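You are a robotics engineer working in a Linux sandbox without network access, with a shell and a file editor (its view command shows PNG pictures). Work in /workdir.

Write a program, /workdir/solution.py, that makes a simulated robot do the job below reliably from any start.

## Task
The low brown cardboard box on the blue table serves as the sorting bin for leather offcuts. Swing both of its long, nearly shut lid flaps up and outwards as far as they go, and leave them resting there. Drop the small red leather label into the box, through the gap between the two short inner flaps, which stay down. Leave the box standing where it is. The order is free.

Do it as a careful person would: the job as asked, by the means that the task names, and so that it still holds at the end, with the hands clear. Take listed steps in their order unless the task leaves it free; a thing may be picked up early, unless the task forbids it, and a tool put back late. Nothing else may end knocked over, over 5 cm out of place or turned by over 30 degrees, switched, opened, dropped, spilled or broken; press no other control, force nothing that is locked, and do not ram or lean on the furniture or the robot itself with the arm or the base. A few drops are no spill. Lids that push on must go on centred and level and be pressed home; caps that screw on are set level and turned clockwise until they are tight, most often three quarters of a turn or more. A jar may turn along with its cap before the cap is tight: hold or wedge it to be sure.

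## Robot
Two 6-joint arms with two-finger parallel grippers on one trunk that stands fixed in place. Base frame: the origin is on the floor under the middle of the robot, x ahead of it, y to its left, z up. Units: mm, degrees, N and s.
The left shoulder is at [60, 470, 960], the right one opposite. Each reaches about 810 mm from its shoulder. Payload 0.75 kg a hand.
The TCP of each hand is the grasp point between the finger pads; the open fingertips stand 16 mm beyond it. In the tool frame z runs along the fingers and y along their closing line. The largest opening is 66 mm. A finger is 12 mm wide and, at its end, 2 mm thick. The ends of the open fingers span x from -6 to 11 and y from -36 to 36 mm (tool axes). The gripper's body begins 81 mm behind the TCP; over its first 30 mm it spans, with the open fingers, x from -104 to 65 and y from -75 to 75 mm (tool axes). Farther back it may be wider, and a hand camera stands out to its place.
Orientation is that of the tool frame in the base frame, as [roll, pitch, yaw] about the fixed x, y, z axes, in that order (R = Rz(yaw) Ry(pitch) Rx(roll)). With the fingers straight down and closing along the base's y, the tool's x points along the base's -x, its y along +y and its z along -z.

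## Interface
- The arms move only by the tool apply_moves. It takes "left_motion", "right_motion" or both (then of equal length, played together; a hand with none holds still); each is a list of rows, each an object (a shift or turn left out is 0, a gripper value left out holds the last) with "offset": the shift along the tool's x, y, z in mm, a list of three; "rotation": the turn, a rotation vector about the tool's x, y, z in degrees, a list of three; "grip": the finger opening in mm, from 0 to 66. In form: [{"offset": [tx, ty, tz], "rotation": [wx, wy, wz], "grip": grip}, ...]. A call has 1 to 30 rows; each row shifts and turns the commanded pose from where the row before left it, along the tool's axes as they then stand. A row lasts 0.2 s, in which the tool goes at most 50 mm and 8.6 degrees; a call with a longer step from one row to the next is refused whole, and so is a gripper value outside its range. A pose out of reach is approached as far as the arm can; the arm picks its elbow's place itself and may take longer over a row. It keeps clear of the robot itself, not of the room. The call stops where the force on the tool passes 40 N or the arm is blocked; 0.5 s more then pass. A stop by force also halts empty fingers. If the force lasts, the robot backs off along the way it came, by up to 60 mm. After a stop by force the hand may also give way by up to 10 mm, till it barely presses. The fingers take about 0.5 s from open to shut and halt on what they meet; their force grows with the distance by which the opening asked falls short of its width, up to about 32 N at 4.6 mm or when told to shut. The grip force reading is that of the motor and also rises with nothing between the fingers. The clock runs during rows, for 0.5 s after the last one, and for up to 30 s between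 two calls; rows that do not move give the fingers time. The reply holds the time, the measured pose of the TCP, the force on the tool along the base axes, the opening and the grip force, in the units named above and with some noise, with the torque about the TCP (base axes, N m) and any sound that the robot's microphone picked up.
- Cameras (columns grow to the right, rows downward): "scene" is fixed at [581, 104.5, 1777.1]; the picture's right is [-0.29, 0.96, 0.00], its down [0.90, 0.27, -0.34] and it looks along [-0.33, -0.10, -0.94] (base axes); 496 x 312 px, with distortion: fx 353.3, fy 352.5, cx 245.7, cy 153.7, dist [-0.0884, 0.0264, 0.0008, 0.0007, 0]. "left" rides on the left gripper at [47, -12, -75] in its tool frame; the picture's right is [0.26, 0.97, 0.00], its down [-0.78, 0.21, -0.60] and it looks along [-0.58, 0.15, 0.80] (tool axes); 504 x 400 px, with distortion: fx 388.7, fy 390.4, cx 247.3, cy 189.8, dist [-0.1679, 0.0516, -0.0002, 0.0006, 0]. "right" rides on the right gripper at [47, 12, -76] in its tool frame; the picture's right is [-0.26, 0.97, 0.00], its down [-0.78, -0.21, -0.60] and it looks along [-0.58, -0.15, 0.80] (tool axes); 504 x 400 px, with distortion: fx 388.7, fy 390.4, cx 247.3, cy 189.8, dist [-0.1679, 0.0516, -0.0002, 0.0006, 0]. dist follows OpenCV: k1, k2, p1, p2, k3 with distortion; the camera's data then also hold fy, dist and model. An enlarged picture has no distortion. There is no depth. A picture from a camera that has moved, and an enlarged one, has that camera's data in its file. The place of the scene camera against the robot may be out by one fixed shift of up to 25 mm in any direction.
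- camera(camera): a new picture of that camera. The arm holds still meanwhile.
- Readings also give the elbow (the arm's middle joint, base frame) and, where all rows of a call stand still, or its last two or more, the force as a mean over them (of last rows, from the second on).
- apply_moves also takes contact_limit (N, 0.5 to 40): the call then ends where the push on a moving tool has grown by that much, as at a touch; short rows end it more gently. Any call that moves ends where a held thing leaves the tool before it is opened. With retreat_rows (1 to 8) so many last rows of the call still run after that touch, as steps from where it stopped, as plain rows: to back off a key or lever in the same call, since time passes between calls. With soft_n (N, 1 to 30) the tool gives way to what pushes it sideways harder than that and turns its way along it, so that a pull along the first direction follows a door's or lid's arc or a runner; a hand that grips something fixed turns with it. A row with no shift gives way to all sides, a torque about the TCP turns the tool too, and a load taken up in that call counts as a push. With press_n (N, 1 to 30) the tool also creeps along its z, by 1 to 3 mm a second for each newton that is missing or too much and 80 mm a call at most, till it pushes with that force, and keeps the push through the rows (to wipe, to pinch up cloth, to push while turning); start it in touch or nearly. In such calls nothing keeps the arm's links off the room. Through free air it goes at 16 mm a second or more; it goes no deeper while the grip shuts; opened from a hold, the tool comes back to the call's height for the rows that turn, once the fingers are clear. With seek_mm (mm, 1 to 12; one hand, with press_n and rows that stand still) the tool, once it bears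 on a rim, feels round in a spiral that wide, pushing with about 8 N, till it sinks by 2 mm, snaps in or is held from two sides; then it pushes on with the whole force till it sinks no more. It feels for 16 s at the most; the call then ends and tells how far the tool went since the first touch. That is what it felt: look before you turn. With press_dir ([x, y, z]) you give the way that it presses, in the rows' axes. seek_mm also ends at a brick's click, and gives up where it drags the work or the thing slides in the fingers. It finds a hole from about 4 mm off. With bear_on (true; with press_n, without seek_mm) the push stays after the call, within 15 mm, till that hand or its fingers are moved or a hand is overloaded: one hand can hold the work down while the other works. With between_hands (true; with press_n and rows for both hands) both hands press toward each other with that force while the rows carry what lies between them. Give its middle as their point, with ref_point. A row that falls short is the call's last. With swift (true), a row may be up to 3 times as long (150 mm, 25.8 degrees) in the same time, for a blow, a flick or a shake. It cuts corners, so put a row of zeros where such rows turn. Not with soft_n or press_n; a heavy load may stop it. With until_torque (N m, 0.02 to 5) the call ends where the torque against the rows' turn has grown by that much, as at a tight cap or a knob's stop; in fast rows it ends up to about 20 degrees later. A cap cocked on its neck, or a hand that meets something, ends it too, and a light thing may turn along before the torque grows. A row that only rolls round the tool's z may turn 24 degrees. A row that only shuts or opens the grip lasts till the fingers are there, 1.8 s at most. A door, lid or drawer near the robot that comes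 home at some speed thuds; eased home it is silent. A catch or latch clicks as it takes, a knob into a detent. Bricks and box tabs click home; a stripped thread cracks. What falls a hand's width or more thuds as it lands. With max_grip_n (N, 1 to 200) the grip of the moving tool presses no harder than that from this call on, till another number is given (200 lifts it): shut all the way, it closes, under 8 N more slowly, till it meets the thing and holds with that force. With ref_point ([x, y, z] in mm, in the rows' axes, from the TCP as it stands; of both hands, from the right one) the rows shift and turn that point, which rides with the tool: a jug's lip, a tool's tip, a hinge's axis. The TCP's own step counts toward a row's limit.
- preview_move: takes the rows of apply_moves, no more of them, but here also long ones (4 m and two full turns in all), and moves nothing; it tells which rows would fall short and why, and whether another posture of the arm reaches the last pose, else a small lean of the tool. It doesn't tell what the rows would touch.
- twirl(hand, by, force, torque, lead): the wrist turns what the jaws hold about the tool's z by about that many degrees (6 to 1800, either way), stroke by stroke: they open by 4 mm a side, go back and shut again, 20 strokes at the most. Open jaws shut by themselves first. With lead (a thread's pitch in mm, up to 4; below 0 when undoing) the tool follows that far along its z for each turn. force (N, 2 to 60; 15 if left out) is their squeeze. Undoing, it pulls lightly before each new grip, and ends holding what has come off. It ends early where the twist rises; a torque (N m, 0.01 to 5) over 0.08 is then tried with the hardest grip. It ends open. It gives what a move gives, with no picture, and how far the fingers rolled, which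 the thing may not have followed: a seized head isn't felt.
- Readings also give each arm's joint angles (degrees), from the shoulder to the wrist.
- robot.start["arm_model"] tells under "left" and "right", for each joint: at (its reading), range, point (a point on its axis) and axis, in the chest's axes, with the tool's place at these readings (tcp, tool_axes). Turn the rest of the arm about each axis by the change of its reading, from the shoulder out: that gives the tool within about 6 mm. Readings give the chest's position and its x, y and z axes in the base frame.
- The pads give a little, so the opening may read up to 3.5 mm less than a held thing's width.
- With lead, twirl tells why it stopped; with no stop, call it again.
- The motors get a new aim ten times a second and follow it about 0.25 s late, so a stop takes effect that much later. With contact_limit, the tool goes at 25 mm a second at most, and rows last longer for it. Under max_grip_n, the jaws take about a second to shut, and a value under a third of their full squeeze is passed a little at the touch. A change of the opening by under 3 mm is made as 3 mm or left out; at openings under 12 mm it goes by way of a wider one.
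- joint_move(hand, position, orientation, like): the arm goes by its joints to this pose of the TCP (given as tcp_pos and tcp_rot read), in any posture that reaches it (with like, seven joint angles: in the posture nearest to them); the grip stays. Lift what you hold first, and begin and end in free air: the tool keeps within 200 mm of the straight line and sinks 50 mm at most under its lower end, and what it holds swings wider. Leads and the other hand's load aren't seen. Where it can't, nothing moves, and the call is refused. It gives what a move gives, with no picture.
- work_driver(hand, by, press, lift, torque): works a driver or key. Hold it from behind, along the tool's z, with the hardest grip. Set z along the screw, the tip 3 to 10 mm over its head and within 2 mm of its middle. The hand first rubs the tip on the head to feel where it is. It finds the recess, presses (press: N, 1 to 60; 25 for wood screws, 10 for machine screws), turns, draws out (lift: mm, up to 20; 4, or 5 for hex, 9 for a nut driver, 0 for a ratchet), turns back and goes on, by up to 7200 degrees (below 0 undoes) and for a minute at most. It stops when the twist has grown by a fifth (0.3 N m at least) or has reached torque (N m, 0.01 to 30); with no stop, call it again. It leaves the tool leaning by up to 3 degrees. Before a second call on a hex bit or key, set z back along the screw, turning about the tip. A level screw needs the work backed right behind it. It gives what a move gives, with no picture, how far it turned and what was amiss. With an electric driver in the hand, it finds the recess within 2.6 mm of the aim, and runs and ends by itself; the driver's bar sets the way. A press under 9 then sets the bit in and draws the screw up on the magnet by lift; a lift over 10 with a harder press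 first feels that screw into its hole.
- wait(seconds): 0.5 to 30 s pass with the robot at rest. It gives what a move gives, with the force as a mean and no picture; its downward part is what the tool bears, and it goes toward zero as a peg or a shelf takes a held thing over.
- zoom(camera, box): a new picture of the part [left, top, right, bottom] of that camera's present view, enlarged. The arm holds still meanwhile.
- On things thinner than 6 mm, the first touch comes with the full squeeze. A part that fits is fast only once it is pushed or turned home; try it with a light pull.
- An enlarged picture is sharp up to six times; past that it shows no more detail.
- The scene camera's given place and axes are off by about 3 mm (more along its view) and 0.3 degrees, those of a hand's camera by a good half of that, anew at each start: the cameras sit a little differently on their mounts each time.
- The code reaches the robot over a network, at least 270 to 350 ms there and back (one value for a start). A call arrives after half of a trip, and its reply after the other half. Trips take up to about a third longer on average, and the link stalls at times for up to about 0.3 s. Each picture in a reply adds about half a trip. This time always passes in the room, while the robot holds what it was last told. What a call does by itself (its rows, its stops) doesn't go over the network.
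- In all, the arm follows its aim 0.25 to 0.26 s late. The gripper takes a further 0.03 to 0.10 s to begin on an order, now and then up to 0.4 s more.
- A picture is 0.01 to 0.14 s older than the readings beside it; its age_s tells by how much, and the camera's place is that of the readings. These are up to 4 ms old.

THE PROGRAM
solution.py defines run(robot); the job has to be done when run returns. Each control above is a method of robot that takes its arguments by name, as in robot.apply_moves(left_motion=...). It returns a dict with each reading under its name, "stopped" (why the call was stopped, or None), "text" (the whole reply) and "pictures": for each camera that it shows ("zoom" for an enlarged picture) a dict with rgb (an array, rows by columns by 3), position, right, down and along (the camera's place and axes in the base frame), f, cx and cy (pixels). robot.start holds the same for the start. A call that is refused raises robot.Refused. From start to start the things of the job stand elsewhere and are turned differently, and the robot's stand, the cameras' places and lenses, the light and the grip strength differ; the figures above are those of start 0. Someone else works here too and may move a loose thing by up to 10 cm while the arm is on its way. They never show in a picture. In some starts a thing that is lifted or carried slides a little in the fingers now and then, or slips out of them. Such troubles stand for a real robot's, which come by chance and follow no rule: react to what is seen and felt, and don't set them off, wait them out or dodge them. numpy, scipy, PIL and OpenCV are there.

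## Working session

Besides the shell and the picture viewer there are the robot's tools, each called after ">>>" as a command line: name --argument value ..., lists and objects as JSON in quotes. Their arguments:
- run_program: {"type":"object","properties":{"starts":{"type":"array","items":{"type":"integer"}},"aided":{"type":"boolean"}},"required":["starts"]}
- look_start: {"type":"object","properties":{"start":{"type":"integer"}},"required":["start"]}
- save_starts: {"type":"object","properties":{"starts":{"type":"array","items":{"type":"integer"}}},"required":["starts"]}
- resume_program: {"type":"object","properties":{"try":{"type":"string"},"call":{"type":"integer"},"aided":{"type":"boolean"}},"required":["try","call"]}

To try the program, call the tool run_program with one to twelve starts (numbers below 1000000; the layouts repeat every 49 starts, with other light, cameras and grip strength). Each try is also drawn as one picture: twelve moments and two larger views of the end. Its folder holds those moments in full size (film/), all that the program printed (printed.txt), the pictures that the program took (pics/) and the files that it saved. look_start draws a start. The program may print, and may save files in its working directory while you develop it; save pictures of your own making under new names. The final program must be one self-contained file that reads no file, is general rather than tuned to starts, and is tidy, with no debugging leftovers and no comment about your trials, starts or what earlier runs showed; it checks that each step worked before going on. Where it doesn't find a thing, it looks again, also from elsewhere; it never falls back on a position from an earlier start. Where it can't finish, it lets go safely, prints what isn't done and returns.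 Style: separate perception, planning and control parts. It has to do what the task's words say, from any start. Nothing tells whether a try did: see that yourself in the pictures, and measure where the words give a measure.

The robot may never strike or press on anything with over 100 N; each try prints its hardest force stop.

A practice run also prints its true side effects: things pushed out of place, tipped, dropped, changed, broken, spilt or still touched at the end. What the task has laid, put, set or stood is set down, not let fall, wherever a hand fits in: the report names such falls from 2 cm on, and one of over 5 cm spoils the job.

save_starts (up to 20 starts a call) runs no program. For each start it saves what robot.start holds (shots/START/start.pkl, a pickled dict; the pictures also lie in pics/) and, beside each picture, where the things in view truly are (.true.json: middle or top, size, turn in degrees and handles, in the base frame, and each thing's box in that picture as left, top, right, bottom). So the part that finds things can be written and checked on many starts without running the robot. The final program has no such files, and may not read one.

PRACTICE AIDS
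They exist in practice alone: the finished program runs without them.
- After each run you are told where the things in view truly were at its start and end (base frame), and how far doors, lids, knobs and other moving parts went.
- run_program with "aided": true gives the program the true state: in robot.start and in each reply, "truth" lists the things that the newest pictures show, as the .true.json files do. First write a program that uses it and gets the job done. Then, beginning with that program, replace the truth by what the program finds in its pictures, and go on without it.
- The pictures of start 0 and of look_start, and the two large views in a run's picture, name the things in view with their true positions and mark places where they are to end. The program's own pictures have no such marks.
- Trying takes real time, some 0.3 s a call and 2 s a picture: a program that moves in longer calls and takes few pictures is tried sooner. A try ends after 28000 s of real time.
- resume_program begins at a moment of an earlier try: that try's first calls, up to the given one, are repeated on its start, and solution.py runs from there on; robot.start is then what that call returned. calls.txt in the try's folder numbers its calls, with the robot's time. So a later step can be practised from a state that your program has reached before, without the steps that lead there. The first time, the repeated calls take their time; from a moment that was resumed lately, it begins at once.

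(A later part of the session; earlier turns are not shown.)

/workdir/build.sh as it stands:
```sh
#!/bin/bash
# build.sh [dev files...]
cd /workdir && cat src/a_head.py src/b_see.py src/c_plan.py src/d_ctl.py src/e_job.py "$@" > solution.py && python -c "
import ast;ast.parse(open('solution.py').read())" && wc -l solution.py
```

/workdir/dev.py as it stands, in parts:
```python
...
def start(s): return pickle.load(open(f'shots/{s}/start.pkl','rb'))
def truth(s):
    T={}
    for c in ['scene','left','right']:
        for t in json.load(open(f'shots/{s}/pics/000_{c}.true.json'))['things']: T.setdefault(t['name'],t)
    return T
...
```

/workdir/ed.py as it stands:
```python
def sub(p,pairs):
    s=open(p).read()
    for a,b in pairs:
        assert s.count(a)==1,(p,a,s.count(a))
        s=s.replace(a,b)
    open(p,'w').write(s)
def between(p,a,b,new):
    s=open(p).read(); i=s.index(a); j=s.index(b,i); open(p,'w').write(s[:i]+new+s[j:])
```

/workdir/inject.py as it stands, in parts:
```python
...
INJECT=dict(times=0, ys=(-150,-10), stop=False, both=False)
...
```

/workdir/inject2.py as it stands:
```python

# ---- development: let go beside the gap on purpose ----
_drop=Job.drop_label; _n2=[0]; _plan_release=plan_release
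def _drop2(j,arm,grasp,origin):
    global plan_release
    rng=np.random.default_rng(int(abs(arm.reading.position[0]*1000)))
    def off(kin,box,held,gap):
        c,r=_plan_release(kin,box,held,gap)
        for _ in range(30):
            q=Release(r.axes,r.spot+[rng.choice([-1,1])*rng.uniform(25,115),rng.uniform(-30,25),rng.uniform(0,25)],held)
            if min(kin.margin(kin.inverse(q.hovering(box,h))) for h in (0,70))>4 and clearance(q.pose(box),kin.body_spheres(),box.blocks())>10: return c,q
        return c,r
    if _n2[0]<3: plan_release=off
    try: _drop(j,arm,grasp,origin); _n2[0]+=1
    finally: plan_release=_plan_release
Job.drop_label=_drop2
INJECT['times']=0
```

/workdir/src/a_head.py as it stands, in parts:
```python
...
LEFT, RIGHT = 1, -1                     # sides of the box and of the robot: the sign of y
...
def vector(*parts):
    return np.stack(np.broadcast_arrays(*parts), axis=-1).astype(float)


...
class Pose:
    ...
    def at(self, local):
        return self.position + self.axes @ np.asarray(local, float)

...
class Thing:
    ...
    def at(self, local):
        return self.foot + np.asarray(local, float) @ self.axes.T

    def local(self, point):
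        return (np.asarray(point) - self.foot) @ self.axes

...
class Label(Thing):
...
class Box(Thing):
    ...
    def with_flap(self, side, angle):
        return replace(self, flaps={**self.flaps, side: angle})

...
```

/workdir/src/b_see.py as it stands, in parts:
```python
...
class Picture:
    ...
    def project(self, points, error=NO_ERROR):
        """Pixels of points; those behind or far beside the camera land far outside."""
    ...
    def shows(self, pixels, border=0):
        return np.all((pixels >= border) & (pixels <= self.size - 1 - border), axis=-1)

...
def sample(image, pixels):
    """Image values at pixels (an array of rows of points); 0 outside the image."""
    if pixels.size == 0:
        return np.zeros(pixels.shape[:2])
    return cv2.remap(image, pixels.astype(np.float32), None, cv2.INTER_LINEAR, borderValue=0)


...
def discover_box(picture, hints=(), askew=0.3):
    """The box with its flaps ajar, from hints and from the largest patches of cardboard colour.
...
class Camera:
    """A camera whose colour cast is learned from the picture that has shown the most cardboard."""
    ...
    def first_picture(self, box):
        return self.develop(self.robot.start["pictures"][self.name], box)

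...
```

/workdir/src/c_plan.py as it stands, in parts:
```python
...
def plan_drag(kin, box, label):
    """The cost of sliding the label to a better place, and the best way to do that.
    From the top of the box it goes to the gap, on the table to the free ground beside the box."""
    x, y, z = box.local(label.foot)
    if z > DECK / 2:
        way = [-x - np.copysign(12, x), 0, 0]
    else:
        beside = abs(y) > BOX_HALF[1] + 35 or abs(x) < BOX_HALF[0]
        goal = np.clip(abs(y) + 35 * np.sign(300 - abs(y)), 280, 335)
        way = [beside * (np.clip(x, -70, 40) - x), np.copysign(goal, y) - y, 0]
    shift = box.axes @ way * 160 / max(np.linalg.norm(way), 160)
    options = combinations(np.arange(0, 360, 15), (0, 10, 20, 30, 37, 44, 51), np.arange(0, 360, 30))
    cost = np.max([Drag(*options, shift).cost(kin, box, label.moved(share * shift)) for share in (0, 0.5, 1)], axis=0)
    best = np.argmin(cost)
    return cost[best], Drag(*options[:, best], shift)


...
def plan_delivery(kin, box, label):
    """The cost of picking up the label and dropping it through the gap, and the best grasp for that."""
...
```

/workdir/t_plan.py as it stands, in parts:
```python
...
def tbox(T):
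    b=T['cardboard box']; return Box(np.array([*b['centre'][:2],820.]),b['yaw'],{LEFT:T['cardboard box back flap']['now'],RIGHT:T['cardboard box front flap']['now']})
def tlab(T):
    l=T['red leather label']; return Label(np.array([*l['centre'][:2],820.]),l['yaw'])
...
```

>>> run_program --starts '[999,1002,1003,1004,1005,1009,1010,1011,1012,1014,1016,1018]'

```text
start 999: the program ran to its end; ended at 167 s after 98 calls; force stops 0; side effects: none; picture: runs/024_start999/film.png
truly, at the start (base frame, mm): cardboard box front flap middle [470.0, -25.0, 947.0], turned to -60.3 degrees (shut -90.0, open 60.0); cardboard box back flap middle [456.0, 113.0, 947.0], turned to -60.3 degrees (shut -90.0, open 60.0); red leather label middle [460.0, -148.0, 821.0], turned -92.0 degrees; cardboard box middle [463.0, 44.0, 866.0], turned 6.0 degrees; cardboard box left flap middle [373.0, 34.0, 912.0], turned to -90.0 degrees (shut -90.0, open 60.0); cardboard box right flap middle [553.0, 54.0, 912.0], turned to -90.0 degrees (shut -90.0, open 60.0)
truly, at the end (base frame, mm): cardboard box front flap middle [480.0, -127.0, 947.0], turned to 60.0 degrees (shut -90.0, open 60.0); cardboard box back flap middle [441.0, 220.0, 947.0], turned to 60.0 degrees (shut -90.0, open 60.0); red leather label middle [459.0, 109.0, 827.0], turned -89.0 degrees; cardboard box middle [460.0, 46.0, 866.0], turned 6.0 degrees; eraser middle [640.0, 605.0, 826.0], turned -55.0 degrees
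truly, parts that move: cardboard box front flap turns from -90 (shut) to 60 (open) degrees: -60.3 at the start, -60.7 to 60 on the way, 60 at the end; cardboard box back flap turns from -90 (shut) to 60 (open) degrees: -60.3 at the start, -60.3 to 60 on the way, 60 at the end; cardboard box left flap turns from -90 (shut) to 60 (open) degrees: -90 at the start, -90 to -90 on the way, -90 at the end; cardboard box right flap turns from -90 (shut) to 60 (open) degrees: -90 at the start, -90 to -90 on the way, -90 at the end; shavings box slides from 0 (shut) to 40 (open) mm: 0 at the start, 0 to 0 on the way, 0 at the end; sharpener crank turns from 0 (shut) to 360 (open) degrees: 0 at the start, 0 to 0 on the way, 0 at the end; silver binder clip arm turns from 0 (shut) to 30 (open) degrees: -0 at the start, -0 to -0 on the way, -0 at the end
Both flaps are open and the label is in the box.

start 1002: the program ran to its end; ended at 211 s after 116 calls; force stops 0; side effects: none; picture: runs/024_start1002/film.png
truly, at the start (base frame, mm): cardboard box front flap middle [470.0, -34.0, 947.0], turned to -60.3 degrees (shut -90.0, open 60.0); cardboard box back flap middle [470.0, 104.0, 947.0], turned to -60.3 degrees (shut -90.0, open 60.0); red leather label middle [448.0, -265.0, 821.0], turned -102.0 degrees; cardboard box middle [470.0, 35.0, 866.0], turned 0.0 degrees; cardboard box left flap middle [379.0, 35.0, 912.0], turned to -90.0 degrees (shut -90.0, open 60.0); cardboard box right flap middle [561.0, 35.0, 912.0], turned to -90.0 degrees (shut -90.0, open 60.0)
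truly, at the end (base frame, mm): cardboard box front flap middle [467.0, -138.0, 947.0], turned to 60.0 degrees (shut -90.0, open 60.0); cardboard box back flap middle [469.0, 211.0, 947.0], turned to 60.0 degrees (shut -90.0, open 60.0); red leather label middle [489.0, 32.0, 827.0], turned 141.0 degrees; cardboard box middle [468.0, 37.0, 866.0], turned 0.0 degrees
truly, parts that move: cardboard box front flap turns from -90 (shut) to 60 (open) degrees: -60.3 at the start, -60.7 to 60 on the way, 60 at the end; cardboard box back flap turns from -90 (shut) to 60 (open) degrees: -60.3 at the start, -60.3 to 60 on the way, 60 at the end; cardboard box left flap turns from -90 (shut) to 60 (open) degrees: -90 at the start, -90 to -90 on the way, -90 at the end; cardboard box right flap turns from -90 (shut) to 60 (open) degrees: -90 at the start, -90 to -90 on the way, -90 at the end; sharpener crank turns from 0 (shut) to 360 (open) degrees: 0 at the start, 0 to 0 on the way, 0 at the end; shavings box slides from 0 (shut) to 40 (open) mm: 0 at the start, 0 to 0 on the way, 0 at the end
Setback: the label does not lie flat and in plain view.
Setback: the right arm stopped early: stopped in row 28 (right hand): the held thing left the tool; the commanded pose is now the measured one.
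Both flaps are open and the label is in the box.

start 1003: the program ran to its end; ended at 258 s after 128 calls; force stops 0; side effects: none; picture: runs/024_start1003/film.png
truly, at the start (base frame, mm): cardboard box front flap middle [520.0, -114.0, 947.0], turned to -60.3 degrees (shut -90.0, open 60.0); cardboard box back flap middle [520.0, 25.0, 947.0], turned to -60.3 degrees (shut -90.0, open 60.0); red leather label middle [516.0, -315.0, 821.0], turned 170.0 degrees; cardboard box middle [520.0, -44.0, 866.0], turned 0.0 degrees; cardboard box left flap middle [429.0, -44.0, 912.0], turned to -90.0 degrees (shut -90.0, open 60.0); cardboard box right flap middle [611.0, -44.0, 912.0], turned to -90.0 degrees (shut -90.0, open 60.0)
truly, at the end (base frame, mm): cardboard box front flap middle [518.0, -218.0, 947.0], turned to 60.0 degrees (shut -90.0, open 60.0); cardboard box back flap middle [519.0, 130.0, 947.0], turned to 60.0 degrees (shut -90.0, open 60.0); red leather label middle [517.0, 6.0, 827.0], turned 89.0 degrees; cardboard box middle [518.0, -44.0, 866.0], turned 0.0 degrees
truly, parts that move: cardboard box front flap turns from -90 (shut) to 60 (open) degrees: -60.3 at the start, -60.6 to 60 on the way, 60 at the end; cardboard box back flap turns from -90 (shut) to 60 (open) degrees: -60.3 at the start, -60.3 to 60 on the way, 60 at the end; cardboard box left flap turns from -90 (shut) to 60 (open) degrees: -90 at the start, -90 to -90 on the way, -90 at the end; cardboard box right flap turns from -90 (shut) to 60 (open) degrees: -90 at the start, -90 to -90 on the way, -90 at the end; shavings box slides from 0 (shut) to 40 (open) mm: 0 at the start, 0 to 0 on the way, 0 at the end; silver binder clip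 arm turns from 0 (shut) to 30 (open) degrees: -0 at the start, -0 to -0 on the way, -0 at the end; sharpener crank turns from 0 (shut) to 360 (open) degrees: 0 at the start, 0 to 0 on the way, 0 at the end
Setback: the label does not lie flat and in plain view.
Setback: the right arm stopped early: stopped in row 9 (right hand): the held thing left the tool; the commanded pose is now the measured one.
Setback: the right arm stopped early: stopped in row 8 (right hand): the held thing left the tool; the commanded pose is now the measured one.
Both flaps are open and the label is in the box.

start 1004: the program ran to its end; ended at 160 s after 95 calls; force stops 0; side effects: none; picture: runs/024_start1004/film.png
truly, at the start (base frame, mm): cardboard box front flap middle [520.0, -93.0, 947.0], turned to -60.3 degrees (shut -90.0, open 60.0); cardboard box back flap middle [520.0, 45.0, 947.0], turned to -60.3 degrees (shut -90.0, open 60.0); red leather label middle [488.0, -383.0, 821.0], turned 59.0 degrees; cardboard box middle [520.0, -24.0, 866.0], turned 0.0 degrees; cardboard box left flap middle [429.0, -24.0, 912.0], turned to -90.0 degrees (shut -90.0, open 60.0); cardboard box right flap middle [611.0, -24.0, 912.0], turned to -90.0 degrees (shut -90.0, open 60.0); eraser middle [690.0, 466.0, 826.0], turned -55.0 degrees; red pattern weight middle [676.0, 646.0, 847.0], turned -90.0 degrees
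truly, at the end (base frame, mm): cardboard box front flap middle [518.0, -198.0, 947.0], turned to 60.0 degrees (shut -90.0, open 60.0); cardboard box back flap middle [520.0, 151.0, 947.0], turned to 60.0 degrees (shut -90.0, open 60.0); red leather label middle [522.0, 48.0, 827.0], turned 93.0 degrees; cardboard box middle [519.0, -23.0, 866.0], turned 0.0 degrees
truly, parts that move: cardboard box front flap turns from -90 (shut) to 60 (open) degrees: -60.3 at the start, -60.6 to 60 on the way, 60 at the end; cardboard box back flap turns from -90 (shut) to 60 (open) degrees: -60.3 at the start, -60.3 to 60 on the way, 60 at the end; cardboard box left flap turns from -90 (shut) to 60 (open) degrees: -90 at the start, -90 to -90 on the way, -90 at the end; cardboard box right flap turns from -90 (shut) to 60 (open) degrees: -90 at the start, -90 to -90 on the way, -90 at the end; shavings box slides from 0 (shut) to 40 (open) mm: 0 at the start, 0 to 0 on the way, 0 at the end
Both flaps are open and the label is in the box.

start 1005: the program ran to its end; ended at 192 s after 110 calls; force stops 0; side effects: none; picture: runs/024_start1005/film.png
truly, at the start (base frame, mm): cardboard box front flap middle [514.0, -143.0, 947.0], turned to -60.3 degrees (shut -90.0, open 60.0); cardboard box back flap middle [522.0, -5.0, 947.0], turned to -60.3 degrees (shut -90.0, open 60.0); red leather label middle [490.0, -296.0, 821.0], turned -149.0 degrees; cardboard box middle [518.0, -74.0, 866.0], turned -3.0 degrees; cardboard box left flap middle [427.0, -69.0, 912.0], turned to -90.0 degrees (shut -90.0, open 60.0); cardboard box right flap middle [609.0, -79.0, 912.0], turned to -90.0 degrees (shut -90.0, open 60.0); eraser middle [690.0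, 405.0, 826.0], turned -55.0 degrees
truly, at the end (base frame, mm): cardboard box front flap middle [506.0, -248.0, 947.0], turned to 60.0 degrees (shut -90.0, open 60.0); cardboard box back flap middle [527.0, 100.0, 947.0], turned to 60.0 degrees (shut -90.0, open 60.0); red leather label middle [523.0, -15.0, 827.0], turned 84.0 degrees; cardboard box middle [516.0, -74.0, 866.0], turned -3.0 degrees
truly, parts that move: cardboard box front flap turns from -90 (shut) to 60 (open) degrees: -60.3 at the start, -60.6 to 60 on the way, 60 at the end; cardboard box back flap turns from -90 (shut) to 60 (open) degrees: -60.3 at the start, -60.3 to 60 on the way, 60 at the end; cardboard box left flap turns from -90 (shut) to 60 (open) degrees: -90 at the start, -90 to -90 on the way, -90 at the end; cardboard box right flap turns from -90 (shut) to 60 (open) degrees: -90 at the start, -90 to -90 on the way, -90 at the end; shavings box slides from 0 (shut) to 40 (open) mm: 0 at the start, 0 to 0 on the way, 0 at the end
Setback: the label does not lie flat and in plain view.
Setback: the right arm stopped early: stopped in row 6 (right hand): the held thing left the tool; the commanded pose is now the measured one.
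Both flaps are open and the label is in the box.

start 1009: the program ran to its end; ended at 131 s after 87 calls; force stops 0; side effects: none; picture: runs/024_start1009/film.png
truly, at the start (base frame, mm): cardboard box front flap middle [520.0, -209.0, 947.0], turned to -60.3 degrees (shut -90.0, open 60.0); cardboard box back flap middle [520.0, -71.0, 947.0], turned to -60.3 degrees (shut -90.0, open 60.0); red leather label middle [513.0, -391.0, 821.0], turned 110.0 degrees; cardboard box middle [520.0, -140.0, 866.0], turned 0.0 degrees; cardboard box left flap middle [429.0, -140.0, 912.0], turned to -90.0 degrees (shut -90.0, open 60.0); cardboard box right flap middle [611.0, -140.0, 912.0], turned to -90.0 degrees (shut -90.0, open 60.0); eraser middle [690.0, 350.0, 826.0], turned -55.0 degrees; red pattern weight middle [676.0, 646.0, 847.0], turned -90.0 degrees
truly, at the end (base frame, mm): cardboard box front flap middle [517.0, -313.0, 947.0], turned to 60.0 degrees (shut -90.0, open 60.0); cardboard box back flap middle [521.0, 36.0, 947.0], turned to 60.0 degrees (shut -90.0, open 60.0); red leather label middle [522.0, -99.0, 827.0], turned 89.0 degrees; cardboard box middle [519.0, -139.0, 866.0], turned -1.0 degrees; pattern sheet middle [416.0, 814.0, 820.0], its own corners [[393.0, 1043.0, 820.0], [266.0, 642.0, 816.0], [432.0, 588.0, 820.0], [573.0, 984.0, 820.0]], 100% lying open
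truly, parts that move: cardboard box front flap turns from -90 (shut) to 60 (open) degrees: -60.3 at the start, -60.6 to 60 on the way, 60 at the end; cardboard box back flap turns from -90 (shut) to 60 (open) degrees: -60.3 at the start, -60.3 to 60 on the way, 60 at the end; cardboard box left flap turns from -90 (shut) to 60 (open) degrees: -90 at the start, -90 to -90 on the way, -90 at the end; cardboard box right flap turns from -90 (shut) to 60 (open) degrees: -90 at the start, -90 to -90 on the way, -90 at the end; shavings box slides from 0 (shut) to 40 (open) mm: 0 at the start, 0 to 0 on the way, 0 at the end; sharpener crank turns from 0 (shut) to 360 (open) degrees: 0 at the start, 0 to 0 on the way, 0 at the end; silver binder clip arm turns from 0 (shut) to 30 (open) degrees: -0 at the start, -0 to -0 on the way, -0 at the end
Both flaps are open and the label is in the box.

start 1010: the program ran to its end; ended at 159 s after 97 calls; force stops 0; side effects: none; picture: runs/024_start1010/film.png
truly, at the start (base frame, mm): cardboard box front flap middle [520.0, -174.0, 947.0], turned to -60.3 degrees (shut -90.0, open 60.0); cardboard box back flap middle [520.0, -36.0, 947.0], turned to -60.3 degrees (shut -90.0, open 60.0); red leather label middle [519.0, -298.0, 821.0], turned -179.0 degrees; cardboard box middle [520.0, -105.0, 866.0], turned 0.0 degrees; cardboard box left flap middle [429.0, -105.0, 912.0], turned to -90.0 degrees (shut -90.0, open 60.0); cardboard box right flap middle [611.0, -105.0, 912.0], turned to -90.0 degrees (shut -90.0, open 60.0); eraser middle [690.0, 385.0, 826.0], turned -55.0 degrees
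truly, at the end (base frame, mm): cardboard box front flap middle [518.0, -280.0, 947.0], turned to 60.0 degrees (shut -90.0, open 60.0); cardboard box back flap middle [520.0, 69.0, 947.0], turned to 60.0 degrees (shut -90.0, open 60.0); red leather label middle [526.0, -38.0, 827.0], turned 92.0 degrees; cardboard box middle [519.0, -105.0, 866.0], turned 0.0 degrees
truly, parts that move: cardboard box front flap turns from -90 (shut) to 60 (open) degrees: -60.3 at the start, -60.6 to 60 on the way, 60 at the end; cardboard box back flap turns from -90 (shut) to 60 (open) degrees: -60.3 at the start, -60.3 to 60 on the way, 60 at the end; cardboard box left flap turns from -90 (shut) to 60 (open) degrees: -90 at the start, -90 to -90 on the way, -90 at the end; cardboard box right flap turns from -90 (shut) to 60 (open) degrees: -90 at the start, -90 to -90 on the way, -90 at the end; shavings box slides from 0 (shut) to 40 (open) mm: 0 at the start, 0 to 0 on the way, 0 at the end; sharpener crank turns from 0 (shut) to 360 (open) degrees: 0 at the start, 0 to 0 on the way, 0 at the end; silver binder clip arm turns from 0 (shut) to 30 (open) degrees: -0 at the start, -0 to -0 on the way, -0 at the end
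Both flaps are open and the label is in the box.

start 1011: the program ran to its end; ended at 169 s after 98 calls; force stops 0; side effects: none; picture: runs/024_start1011/film.png
truly, at the start (base frame, mm): cardboard box front flap middle [455.0, -121.0, 947.0], turned to -60.3 degrees (shut -90.0, open 60.0); cardboard box back flap middle [447.0, 17.0, 947.0], turned to -60.3 degrees (shut -90.0, open 60.0); red leather label middle [431.0, -370.0, 821.0], turned -91.0 degrees; cardboard box middle [451.0, -52.0, 866.0], turned 3.0 degrees; cardboard box left flap middle [360.0, -57.0, 912.0], turned to -90.0 degrees (shut -90.0, open 60.0); cardboard box right flap middle [542.0, -47.0, 912.0], turned to -90.0 degrees (shut -90.0, open 60.0)
truly, at the end (base frame, mm): cardboard box front flap middle [459.0, -225.0, 947.0], turned to 60.0 degrees (shut -90.0, open 60.0); cardboard box back flap middle [442.0, 123.0, 947.0], turned to 60.0 degrees (shut -90.0, open 60.0); red leather label middle [448.0, 10.0, 827.0], turned 92.0 degrees; cardboard box middle [450.0, -51.0, 866.0], turned 3.0 degrees; red pattern weight middle [626.0, 646.0, 847.0], turned -90.0 degrees; eraser middle [640.0, 448.0, 826.0], turned -55.0 degrees; pattern sheet middle [366.0, 814.0, 820.0], its own corners [[343.0, 1043.0, 820.0], [216.0, 642.0, 816.0], [382.0, 588.0, 820.0], [523.0, 984.0, 820.0]], 100% lying open
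truly, parts that move: cardboard box front flap turns from -90 (shut) to 60 (open) degrees: -60.3 at the start, -60.6 to 60 on the way, 60 at the end; cardboard box back flap turns from -90 (shut) to 60 (open) degrees: -60.3 at the start, -60.3 to 60 on the way, 60 at the end; cardboard box left flap turns from -90 (shut) to 60 (open) degrees: -90 at the start, -90 to -90 on the way, -90 at the end; cardboard box right flap turns from -90 (shut) to 60 (open) degrees: -90 at the start, -90 to -90 on the way, -90 at the end; silver binder clip arm turns from 0 (shut) to 30 (open) degrees: -0 at the start, -0 to -0 on the way, -0 at the end; black binder clip arm turns from 0 (shut) to 30 (open) degrees: -0 at the start, -0 to -0 on the way, -0 at the end; shavings box slides from 0 (shut) to 40 (open) mm: 0 at the start, 0 to 0 on the way, 0 at the end
Both flaps are open and the label is in the box.

start 1012: the program ran to its end; ended at 157 s after 101 calls; force stops 0; side effects: none; picture: runs/024_start1012/film.png
truly, at the start (base frame, mm): cardboard box front flap middle [520.0, -117.0, 947.0], turned to -60.3 degrees (shut -90.0, open 60.0); cardboard box back flap middle [520.0, 21.0, 947.0], turned to -60.3 degrees (shut -90.0, open 60.0); red leather label middle [509.0, -241.0, 821.0], turned 53.0 degrees; cardboard box middle [520.0, -48.0, 866.0], turned 0.0 degrees; cardboard box left flap middle [429.0, -48.0, 912.0], turned to -90.0 degrees (shut -90.0, open 60.0); cardboard box right flap middle [611.0, -48.0, 912.0], turned to -90.0 degrees (shut -90.0, open 60.0)
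truly, at the end (base frame, mm): cardboard box front flap middle [519.0, -222.0, 947.0], turned to 60.0 degrees (shut -90.0, open 60.0); cardboard box back flap middle [519.0, 126.0, 947.0], turned to 60.0 degrees (shut -90.0, open 60.0); red leather label middle [529.0, 7.0, 827.0], turned -92.0 degrees; cardboard box middle [519.0, -48.0, 866.0], turned 0.0 degrees; pattern sheet middle [416.0, 814.0, 820.0], its own corners [[393.0, 1043.0, 820.0], [266.0, 642.0, 816.0], [432.0, 588.0, 820.0], [573.0, 984.0, 820.0]], 100% lying open
truly, parts that move: cardboard box front flap turns from -90 (shut) to 60 (open) degrees: -60.3 at the start, -60.7 to 60 on the way, 60 at the end; cardboard box back flap turns from -90 (shut) to 60 (open) degrees: -60.3 at the start, -60.3 to 60 on the way, 60 at the end; cardboard box left flap turns from -90 (shut) to 60 (open) degrees: -90 at the start, -90 to -90 on the way, -90 at the end; cardboard box right flap turns from -90 (shut) to 60 (open) degrees: -90 at the start, -90 to -90 on the way, -90 at the end; shavings box slides from 0 (shut) to 40 (open) mm: 0 at the start, 0 to 0 on the way, 0 at the end; silver binder clip arm turns from 0 (shut) to 30 (open) degrees: -0 at the start, -0 to -0 on the way, -0 at the end; black binder clip arm turns from 0 (shut) to 30 (open) degrees: -0 at the start, -0 to -0 on the way, -0 at the end
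Both flaps are open and the label is in the box.

start 1014: the program ran to its end; ended at 157 s after 96 calls; force stops 0; side effects: none; picture: runs/024_start1014/film.png
truly, at the start (base frame, mm): cardboard box front flap middle [442.0, -65.0, 947.0], turned to -60.3 degrees (shut -90.0, open 60.0); cardboard box back flap middle [460.0, 73.0, 947.0], turned to -60.3 degrees (shut -90.0, open 60.0); red leather label middle [431.0, -335.0, 821.0], turned -5.0 degrees; cardboard box middle [451.0, 4.0, 866.0], turned -7.0 degrees; cardboard box left flap middle [361.0, 16.0, 912.0], turned to -90.0 degrees (shut -90.0, open 60.0); cardboard box right flap middle [541.0, -8.0, 912.0], turned to -90.0 degrees (shut -90.0, open 60.0)
truly, at the end (base frame, mm): cardboard box front flap middle [429.0, -169.0, 947.0], turned to 60.0 degrees (shut -90.0, open 60.0); cardboard box back flap middle [471.0, 177.0, 947.0], turned to 60.0 degrees (shut -90.0, open 60.0); red leather label middle [459.0, 68.0, 827.0], turned -97.0 degrees; cardboard box middle [450.0, 4.0, 866.0], turned -7.0 degrees; eraser middle [640.0, 494.0, 826.0], turned -55.0 degrees
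truly, parts that move: cardboard box front flap turns from -90 (shut) to 60 (open) degrees: -60.3 at the start, -60.6 to 60 on the way, 60 at the end; cardboard box back flap turns from -90 (shut) to 60 (open) degrees: -60.3 at the start, -60.3 to 60 on the way, 60 at the end; cardboard box left flap turns from -90 (shut) to 60 (open) degrees: -90 at the start, -90 to -90 on the way, -90 at the end; cardboard box right flap turns from -90 (shut) to 60 (open) degrees: -90 at the start, -90 to -90 on the way, -90 at the end; shavings box slides from 0 (shut) to 40 (open) mm: 0 at the start, 0 to 0 on the way, 0 at the end; sharpener crank turns from 0 (shut) to 360 (open) degrees: 0 at the start, 0 to 0 on the way, 0 at the end; black binder clip arm turns from 0 (shut) to 30 (open) degrees: -0 at the start, -0 to -0 on the way, -0 at the end
Both flaps are open and the label is in the box.

start 1016: the program ran to its end; ended at 169 s after 103 calls; force stops 0; side effects: none; picture: runs/024_start1016/film.png
truly, at the start (base frame, mm): cardboard box front flap middle [483.0, -31.0, 947.0], turned to -60.3 degrees (shut -90.0, open 60.0); cardboard box back flap middle [477.0, 107.0, 947.0], turned to -60.3 degrees (shut -90.0, open 60.0); red leather label middle [463.0, -203.0, 821.0], turned 58.0 degrees; cardboard box middle [480.0, 38.0, 866.0], turned 2.0 degrees; cardboard box left flap middle [389.0, 35.0, 912.0], turned to -90.0 degrees (shut -90.0, open 60.0); cardboard box right flap middle [571.0, 41.0, 912.0], turned to -90.0 degrees (shut -90.0, open 60.0)
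truly, at the end (base frame, mm): cardboard box front flap middle [485.0, -136.0, 947.0], turned to 60.0 degrees (shut -90.0, open 60.0); cardboard box back flap middle [471.0, 212.0, 947.0], turned to 60.0 degrees (shut -90.0, open 60.0); red leather label middle [480.0, 97.0, 827.0], turned -86.0 degrees; cardboard box middle [478.0, 38.0, 866.0], turned 2.0 degrees; eraser middle [640.0, 514.0, 826.0], turned -55.0 degrees
truly, parts that move: cardboard box front flap turns from -90 (shut) to 60 (open) degrees: -60.3 at the start, -60.6 to 60 on the way, 60 at the end; cardboard box back flap turns from -90 (shut) to 60 (open) degrees: -60.3 at the start, -60.3 to 60 on the way, 60 at the end; cardboard box left flap turns from -90 (shut) to 60 (open) degrees: -90 at the start, -90 to -90 on the way, -90 at the end; cardboard box right flap turns from -90 (shut) to 60 (open) degrees: -90 at the start, -90 to -90 on the way, -90 at the end; shavings box slides from 0 (shut) to 40 (open) mm: 0 at the start, 0 to 0 on the way, 0 at the end; sharpener crank turns from 0 (shut) to 360 (open) degrees: 0 at the start, 0 to 0 on the way, 0 at the end; silver binder clip arm turns from 0 (shut) to 30 (open) degrees: -0 at the start, -0 to -0 on the way, -0 at the end; black binder clip arm turns from 0 (shut) to 30 (open) degrees: -0 at the start, -0 to -0 on the way, -0 at the end
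Both flaps are open and the label is in the box.

start 1018: the program ran to its end; ended at 173 s after 100 calls; force stops 0; side effects: none; picture: runs/024_start1018/film.png
truly, at the start (base frame, mm): cardboard box front flap middle [470.0, -34.0, 947.0], turned to -60.3 degrees (shut -90.0, open 60.0); cardboard box back flap middle [470.0, 104.0, 947.0], turned to -60.3 degrees (shut -90.0, open 60.0); red leather label middle [467.0, -219.0, 821.0], turned -138.0 degrees; cardboard box middle [470.0, 35.0, 866.0], turned 0.0 degrees; cardboard box left flap middle [379.0, 35.0, 912.0], turned to -90.0 degrees (shut -90.0, open 60.0); cardboard box right flap middle [561.0, 35.0, 912.0], turned to -90.0 degrees (shut -90.0, open 60.0)
truly, at the end (base frame, mm): cardboard box front flap middle [468.0, -138.0, 947.0], turned to 60.0 degrees (shut -90.0, open 60.0); cardboard box back flap middle [468.0, 211.0, 947.0], turned to 60.0 degrees (shut -90.0, open 60.0); red leather label middle [472.0, 86.0, 827.0], turned 90.0 degrees; cardboard box middle [468.0, 36.0, 866.0], turned 0.0 degrees; eraser middle [640.0, 525.0, 826.0], turned -55.0 degrees
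truly, parts that move: cardboard box front flap turns from -90 (shut) to 60 (open) degrees: -60.3 at the start, -60.7 to 60 on the way, 60 at the end; cardboard box back flap turns from -90 (shut) to 60 (open) degrees: -60.3 at the start, -60.3 to 60 on the way, 60 at the end; cardboard box left flap turns from -90 (shut) to 60 (open) degrees: -90 at the start, -90 to -90 on the way, -90 at the end; cardboard box right flap turns from -90 (shut) to 60 (open) degrees: -90 at the start, -90 to -90 on the way, -90 at the end; shavings box slides from 0 (shut) to 40 (open) mm: 0 at the start, 0 to 0 on the way, 0 at the end; sharpener crank turns from 0 (shut) to 360 (open) degrees: 0 at the start, 0 to 0 on the way, 0 at the end; silver binder clip arm turns from 0 (shut) to 30 (open) degrees: -0 at the start, -0 to -0 on the way, -0 at the end
Setback: the right arm stopped early: stopped in row 5 (right hand): the held thing left the tool; the commanded pose is now the measured one.
Both flaps are open and the label is in the box.
```

```bash
cd /workdir && cp solution.py old/solution_024.py && ls runs/024_start1002 runs/024_start1002/film && python - <<'EOF'
from PIL import Image
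import glob
ds=sorted(glob.glob('runs/024_*'))
M=Image.new('RGB',(4*330,3*210))
for i,d in enumerate(ds):
    im=Image.open(d+'/film.png').crop((960,400,1280,600)); M.paste(im,((i%4)*330,(i//4)*210))
M.save('tmp/ends024.png')
EOF
```

```text
runs/024_start1002:
calls.txt
film
film.png
pics
printed.txt
solution.py

runs/024_start1002/film:
00_0s.png
01_12s.png
02_24s.png
03_43s.png
04_73s.png
05_84s.png
06_107s.png
07_128s.png
08_152s.png
09_165s.png
10_195s.png
11_211s.png
```

View /workdir/tmp/ends024.png

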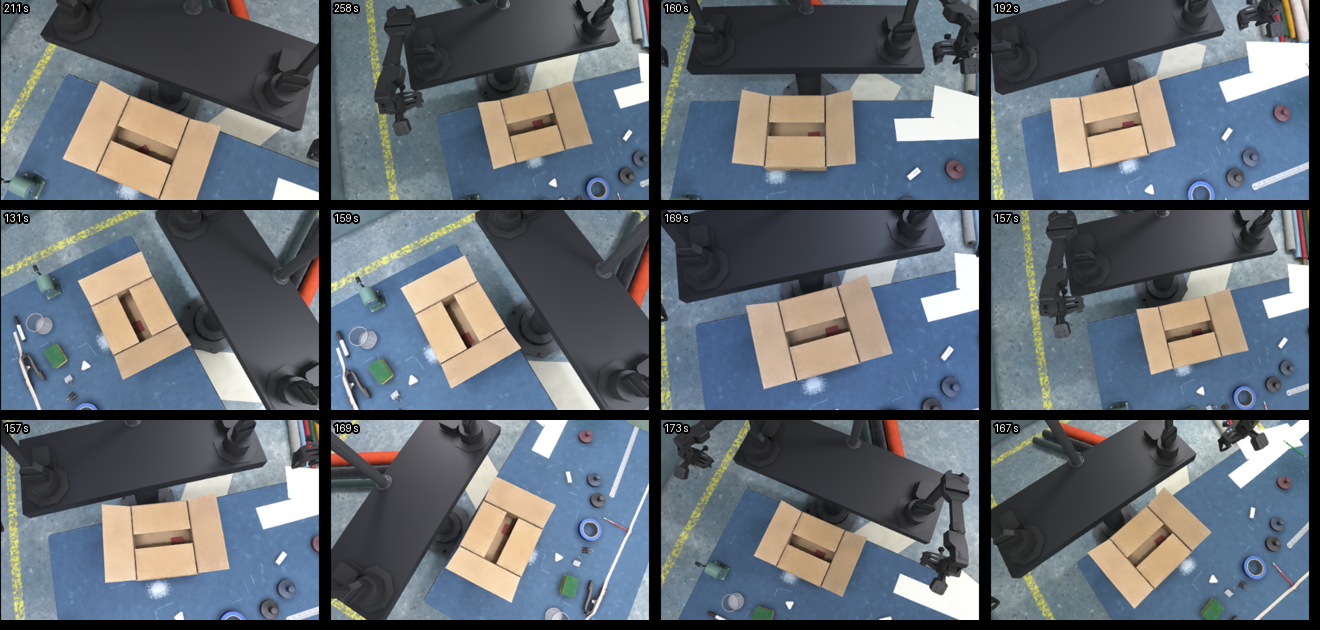

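View /workdir/runs/024_start1002/film.png

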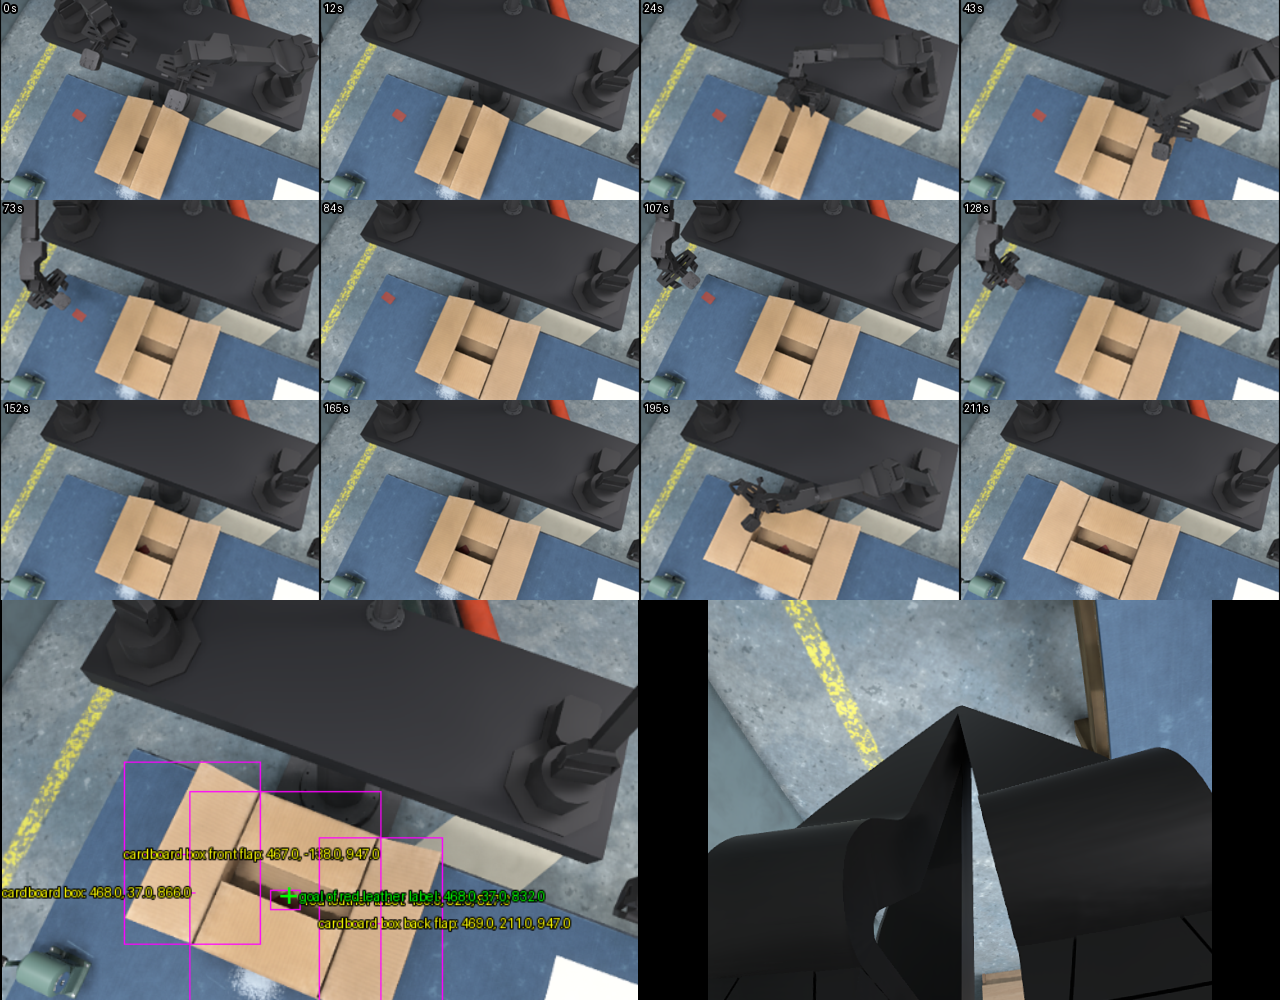

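```bash
cd /workdir && cat > t_table.py <<'EOF'
from t_plan import *
class Rb:
    def __init__(s,st): s.start=st
R=[]
for s in range(49):
    st=start(s); T=truth(s); cam=Camera(Rb(st),'scene'); b=discover_box(cam.first_picture(None)); pic=cam.first_picture(b)
    rgb=cv2.GaussianBlur(pic.rgb*pic.gains,(0,0),0.8); blue=((rgb[...,2]-rgb[...,0])/(rgb.sum(axis=2)+10)).astype(np.float32)
    out=[]
    for x in (-70,0,40):
        ys=np.arange(-200,-700,-4.); px=pic.project(b.at(vector(x,ys,0))); v=sample(blue,px[None])[0]; ok=pic.shows(px,2)
        ref=np.median(v[:25]); off=(v<0.62*ref)&ok
        run=np.convolve(off,np.ones(18),'valid')>=18
        out.append(-ys[np.argmax(run)] if run.any() else -ys[ok][-1]+1000)
    R.append((min(out),s,out,tbox(T).foot[1],tbox(T).yaw,round(tbox(T).local(tlab(T).foot)[1])))
for r in sorted(R)[:12]: print(r[1],np.array(r[2]),*r[3:])
EOF
python t_table.py
```

```text
4 [352. 344. 340.] -162.0 -7.0 -174
18 [1532.  344.  340.] -114.0 -4.0 -187
19 [344. 352. 356.] 44.0 6.0 -191
40 [372. 376. 368.] -133.0 0.0 -255
20 [384. 384. 384.] -168.0 0.0 -216
12 [404. 392. 388.] 31.0 -10.0 -214
46 [396. 404. 408.] -46.0 0.0 -209
30 [400. 400. 400.] -105.0 0.0 -193
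37 [400. 404. 404.] -154.0 0.0 -168
13 [ 412. 1532.  412.] -95.0 0.0 -257
15 [416. 416. 412.] -143.0 0.0 -281
45 [ 412. 1696.  412.] 4.0 0.0 -256
```

```bash
cd /workdir && cat > t_goal.py <<'EOF'
from t_plan import *
import sys
f=lambda c: '  -' if not np.isfinite(c) else '%3.0f'%c
n=int(sys.argv[1]); T=truth(n); b=tbox(T).with_flap(LEFT,60).with_flap(RIGHT,60)
for x,y in ((-70,285),(40,285),(0,300)):
    print(n,x,y,' '.join(f(plan_delivery(K[RIGHT],b,Label(b.at([x,-y,0]),b.yaw+yaw))[0]) for yaw in range(0,180,20)),flush=True)
EOF
for n in 8 27 45 7 4 0; do OMP_NUM_THREADS=1 python t_goal.py $n > tmp/goal$n.txt & done; wait; cat tmp/goal*.txt
```

```text
0 -70 285  45  45  51  38  29  32  35  43  41
0 40 285  45  45  51  32  29  32  35  43  39
0 0 300  37  39  45  22  22  27  27  35  33
27 -70 285  50  51  47  39  36  39  57  51  44
27 40 285   -  72  47  47  74   -  59  57  64
27 0 300  59  44  38  39  42 122  48  47  53
4 -70 285  42  42  44  32  29  32  35  41  38
4 40 285  42  42  41  32  29  32  35  43  38
4 0 300  36  38  31  22  22  27  27  34  32
45 -70 285  47  47  50  37  34  37  40  48  41
45 40 285  56  79  45  37  39  49  61  48  44
45 0 300  39  42  36  27  27  32  44  41  35
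7 -70 285  48  48  55  37  34  37  40  45  42
7 40 285  48  48  47  37  34  37  40  49  42
7 0 300  40  42  38  27  27  32  32  37  36
8 -70 285  59  59  63  45  41  45  48  60  54
8 40 285  67  76  53  45  50  60  72  60  61
8 0 300  54  49  44  35  38  46  56  54  49
```

```bash
cd /workdir && python - <<'EOF'
from ed import *
sub('src/c_plan.py',[('''        goal = np.clip(abs(y) + 35 * np.sign(300 - abs(y)), 280, 335)
        way = [beside * (np.clip(x, -70, 40) - x), np.copysign(goal, y) - y, 0]
''','''        way = [beside * (np.clip(x, -70, 10) - x), np.copysign(np.clip(abs(y) + 20, 275, 300), y) - y, 0]
''')])
EOF
cat > inject4.py <<'EOF'

# ---- development: first drops on the flap, then beside the gap ----
INJECT['times']=2
EOF
sed -i 's/if _n2\[0\]<3/if _n2[0]<2/' inject2.py; ./build.sh spy.py inject.py inject2.py inject4.py
```

```text
1556 solution.py
```

>>> run_program --starts '[53,76,67,68]' --aided true

```text
start 53: the program ran to its end; ended at 477 s after 257 calls; force stops 0; side effects: none; picture: runs/025_start53/film.png
truly, at the start (base frame, mm): cardboard box front flap middle [461.0, -231.0, 947.0], turned to -60.3 degrees (shut -90.0, open 60.0); cardboard box back flap middle [477.0, -93.0, 947.0], turned to -60.3 degrees (shut -90.0, open 60.0); red leather label middle [443.0, -334.0, 821.0], turned -171.0 degrees; cardboard box middle [469.0, -162.0, 866.0], turned -7.0 degrees; cardboard box left flap middle [379.0, -151.0, 912.0], turned to -90.0 degrees (shut -90.0, open 60.0); cardboard box right flap middle [559.0, -173.0, 912.0], turned to -90.0 degrees (shut -90.0, open 60.0); eraser middle [640.0, 355.0, 826.0], turned -55.0 degrees; red pattern weight middle [626.0, 696.0, 847.0], turned -90.0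 degrees
truly, at the end (base frame, mm): cardboard box front flap middle [450.0, -336.0, 947.0], turned to 60.0 degrees (shut -90.0, open 60.0); cardboard box back flap middle [492.0, 10.0, 947.0], turned to 60.0 degrees (shut -90.0, open 60.0); red leather label middle [474.0, -163.0, 827.0], turned -98.0 degrees; cardboard box middle [471.0, -163.0, 866.0], turned -7.0 degrees; cardboard box left flap middle [381.0, -152.0, 913.0], turned to -90.0 degrees (shut -90.0, open 60.0)
truly, parts that move: cardboard box front flap turns from -90 (shut) to 60 (open) degrees: -60.3 at the start, -67.1 to 60 on the way, 60 at the end; cardboard box back flap turns from -90 (shut) to 60 (open) degrees: -60.3 at the start, -60.3 to 60 on the way, 60 at the end; cardboard box left flap turns from -90 (shut) to 60 (open) degrees: -90 at the start, -90 to -90 on the way, -90 at the end; cardboard box right flap turns from -90 (shut) to 60 (open) degrees: -90 at the start, -90 to -90 on the way, -90 at the end; silver binder clip arm turns from 0 (shut) to 30 (open) degrees: -0 at the start, -0 to -0 on the way, -0 at the end; shavings box slides from 0 (shut) to 40 (open) mm: 0 at the start, 0 to 0 on the way, 0 at the end; sharpener crank turns from 0 (shut) to 360 (open) degrees: 0 at the start, 0 to 0 on the way, 0 at the end
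Setback: injected slip.
Setback: injected slip.
Setback: the label is not where it was.
Both flaps are open and the label is in the box.

start 76: the program ran to its end; ended at 611 s after 337 calls; force stops 0; side effects: none; picture: runs/025_start76/film.png
truly, at the start (base frame, mm): cardboard box front flap middle [563.0, 1.0, 947.0], turned to -60.3 degrees (shut -90.0, open 60.0); cardboard box back flap middle [539.0, 137.0, 947.0], turned to -60.3 degrees (shut -90.0, open 60.0); red leather label middle [539.0, -234.0, 821.0], turned -54.0 degrees; cardboard box middle [551.0, 69.0, 866.0], turned 10.0 degrees; cardboard box left flap middle [461.0, 53.0, 912.0], turned to -90.0 degrees (shut -90.0, open 60.0); cardboard box right flap middle [641.0, 85.0, 912.0], turned to -90.0 degrees (shut -90.0, open 60.0)
truly, at the end (base frame, mm): cardboard box front flap middle [580.0, -103.0, 947.0], turned to 60.0 degrees (shut -90.0, open 60.0); cardboard box back flap middle [519.0, 241.0, 947.0], turned to 60.0 degrees (shut -90.0, open 60.0); red leather label middle [558.0, 35.0, 827.0], turned -78.0 degrees; cardboard box middle [549.0, 69.0, 866.0], turned 10.0 degrees
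truly, parts that move: cardboard box front flap turns from -90 (shut) to 60 (open) degrees: -60.3 at the start, -60.7 to 60 on the way, 60 at the end; cardboard box back flap turns from -90 (shut) to 60 (open) degrees: -60.3 at the start, -60.3 to 60 on the way, 60 at the end; cardboard box left flap turns from -90 (shut) to 60 (open) degrees: -90 at the start, -90 to -90 on the way, -90 at the end; cardboard box right flap turns from -90 (shut) to 60 (open) degrees: -90 at the start, -90 to -90 on the way, -90 at the end; shavings box slides from 0 (shut) to 40 (open) mm: 0 at the start, 0 to 0 on the way, 0 at the end; sharpener crank turns from 0 (shut) to 360 (open) degrees: 0 at the start, 0 to 0 on the way, 0 at the end; silver binder clip arm turns from 0 (shut) to 30 (open) degrees: -0 at the start, -0 to -0 on the way, -0 at the end; black binder clip arm turns from 0 (shut) to 30 (open) degrees: -0 at the start, -0 to -0 on the way, -0 at the end
Setback: the right arm stopped early: stopped in row 8 (right hand): the held thing left the tool; the commanded pose is now the measured one.
Setback: the fingers did not close on the label's edges.
Setback: the fingers did not close on the label's edges.
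Setback: the fingers did not close on the label's edges.
Setback: the label is not where it was.
Setback: the fingers did not close on the label's edges.
Both flaps are open and the label is in the box.

start 67: the program ran to its end; ended at 477 s after 267 calls; force stops 0; side effects: none; picture: runs/025_start67/film.png
truly, at the start (base frame, mm): cardboard box front flap middle [476.0, -183.0, 947.0], turned to -60.3 degrees (shut -90.0, open 60.0); cardboard box back flap middle [486.0, -45.0, 947.0], turned to -60.3 degrees (shut -90.0, open 60.0); red leather label middle [474.0, -301.0, 821.0], turned 68.0 degrees; cardboard box middle [481.0, -114.0, 866.0], turned -4.0 degrees; cardboard box left flap middle [390.0, -108.0, 912.0], turned to -90.0 degrees (shut -90.0, open 60.0); cardboard box right flap middle [572.0, -120.0, 912.0], turned to -90.0 degrees (shut -90.0, open 60.0)
truly, at the end (base frame, mm): 
truly, parts that move: cardboard box front flap turns from -90 (shut) to 60 (open) degrees: -60.3 at the start, -63.5 to 60 on the way, 60 at the end; cardboard box back flap turns from -90 (shut) to 60 (open) degrees: -60.3 at the start, -60.3 to 60 on the way, 60 at the end; cardboard box left flap turns from -90 (shut) to 60 (open) degrees: -90 at the start, -90 to -90 on the way, -90 at the end; cardboard box right flap turns from -90 (shut) to 60 (open) degrees: -90 at the start, -90 to -90 on the way, -90 at the end; silver binder clip arm turns from 0 (shut) to 30 (open) degrees: -0 at the start, -0 to -0 on the way, -0 at the end; shavings box slides from 0 (shut) to 40 (open) mm: 0 at the start, 0 to 0 on the way, 0 at the end; sharpener crank turns from 0 (shut) to 360 (open) degrees: 0 at the start, 0 to 0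 on the way, 0 at the end
Setback: injected slip.
Setback: injected slip.
Setback: the right arm stopped early: stopped in row 9 (right hand): the held thing left the tool; the commanded pose is now the measured one.
Setback: the right arm stopped early: stopped in row 7 (right hand): the held thing left the tool; the commanded pose is now the measured one.
Setback: the label does not lie flat and in plain view.
Setback: the right arm stopped early: stopped in row 13 (right hand): the held thing left the tool; the commanded pose is now the measured one.
Both flaps are open and the label is in the box.

start 68: the program ran to its end; ended at 286 s after 161 calls; force stops 0; side effects: none; picture: runs/025_start68/film.png
truly, at the start (base frame, mm): cardboard box front flap middle [470.0, -25.0, 947.0], turned to -60.3 degrees (shut -90.0, open 60.0); cardboard box back flap middle [456.0, 113.0, 947.0], turned to -60.3 degrees (shut -90.0, open 60.0); red leather label middle [460.0, -148.0, 821.0], turned -92.0 degrees; cardboard box middle [463.0, 44.0, 866.0], turned 6.0 degrees; cardboard box left flap middle [373.0, 34.0, 912.0], turned to -90.0 degrees (shut -90.0, open 60.0); cardboard box right flap middle [553.0, 54.0, 912.0], turned to -90.0 degrees (shut -90.0, open 60.0)
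truly, at the end (base frame, mm): cardboard box front flap middle [479.0, -129.0, 947.0], turned to 60.0 degrees (shut -90.0, open 60.0); cardboard box back flap middle [443.0, 218.0, 947.0], turned to 60.0 degrees (shut -90.0, open 60.0); red leather label middle [493.0, 134.0, 827.0], turned 88.0 degrees; cardboard box middle [461.0, 44.0, 866.0], turned 6.0 degrees; eraser middle [640.0, 605.0, 826.0], turned -55.0 degrees
truly, parts that move: cardboard box front flap turns from -90 (shut) to 60 (open) degrees: -60.3 at the start, -62.1 to 60 on the way, 60 at the end; cardboard box back flap turns from -90 (shut) to 60 (open) degrees: -60.3 at the start, -60.3 to 60 on the way, 60 at the end; cardboard box left flap turns from -90 (shut) to 60 (open) degrees: -90 at the start, -90 to -90 on the way, -90 at the end; cardboard box right flap turns from -90 (shut) to 60 (open) degrees: -90 at the start, -90 to -90 on the way, -90 at the end; shavings box slides from 0 (shut) to 40 (open) mm: 0 at the start, 0 to 0 on the way, 0 at the end; sharpener crank turns from 0 (shut) to 360 (open) degrees: 0 at the start, 0 to 0 on the way, 0 at the end
Setback: injected slip.
Setback: injected slip.
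Both flaps are open and the label is in the box.
```

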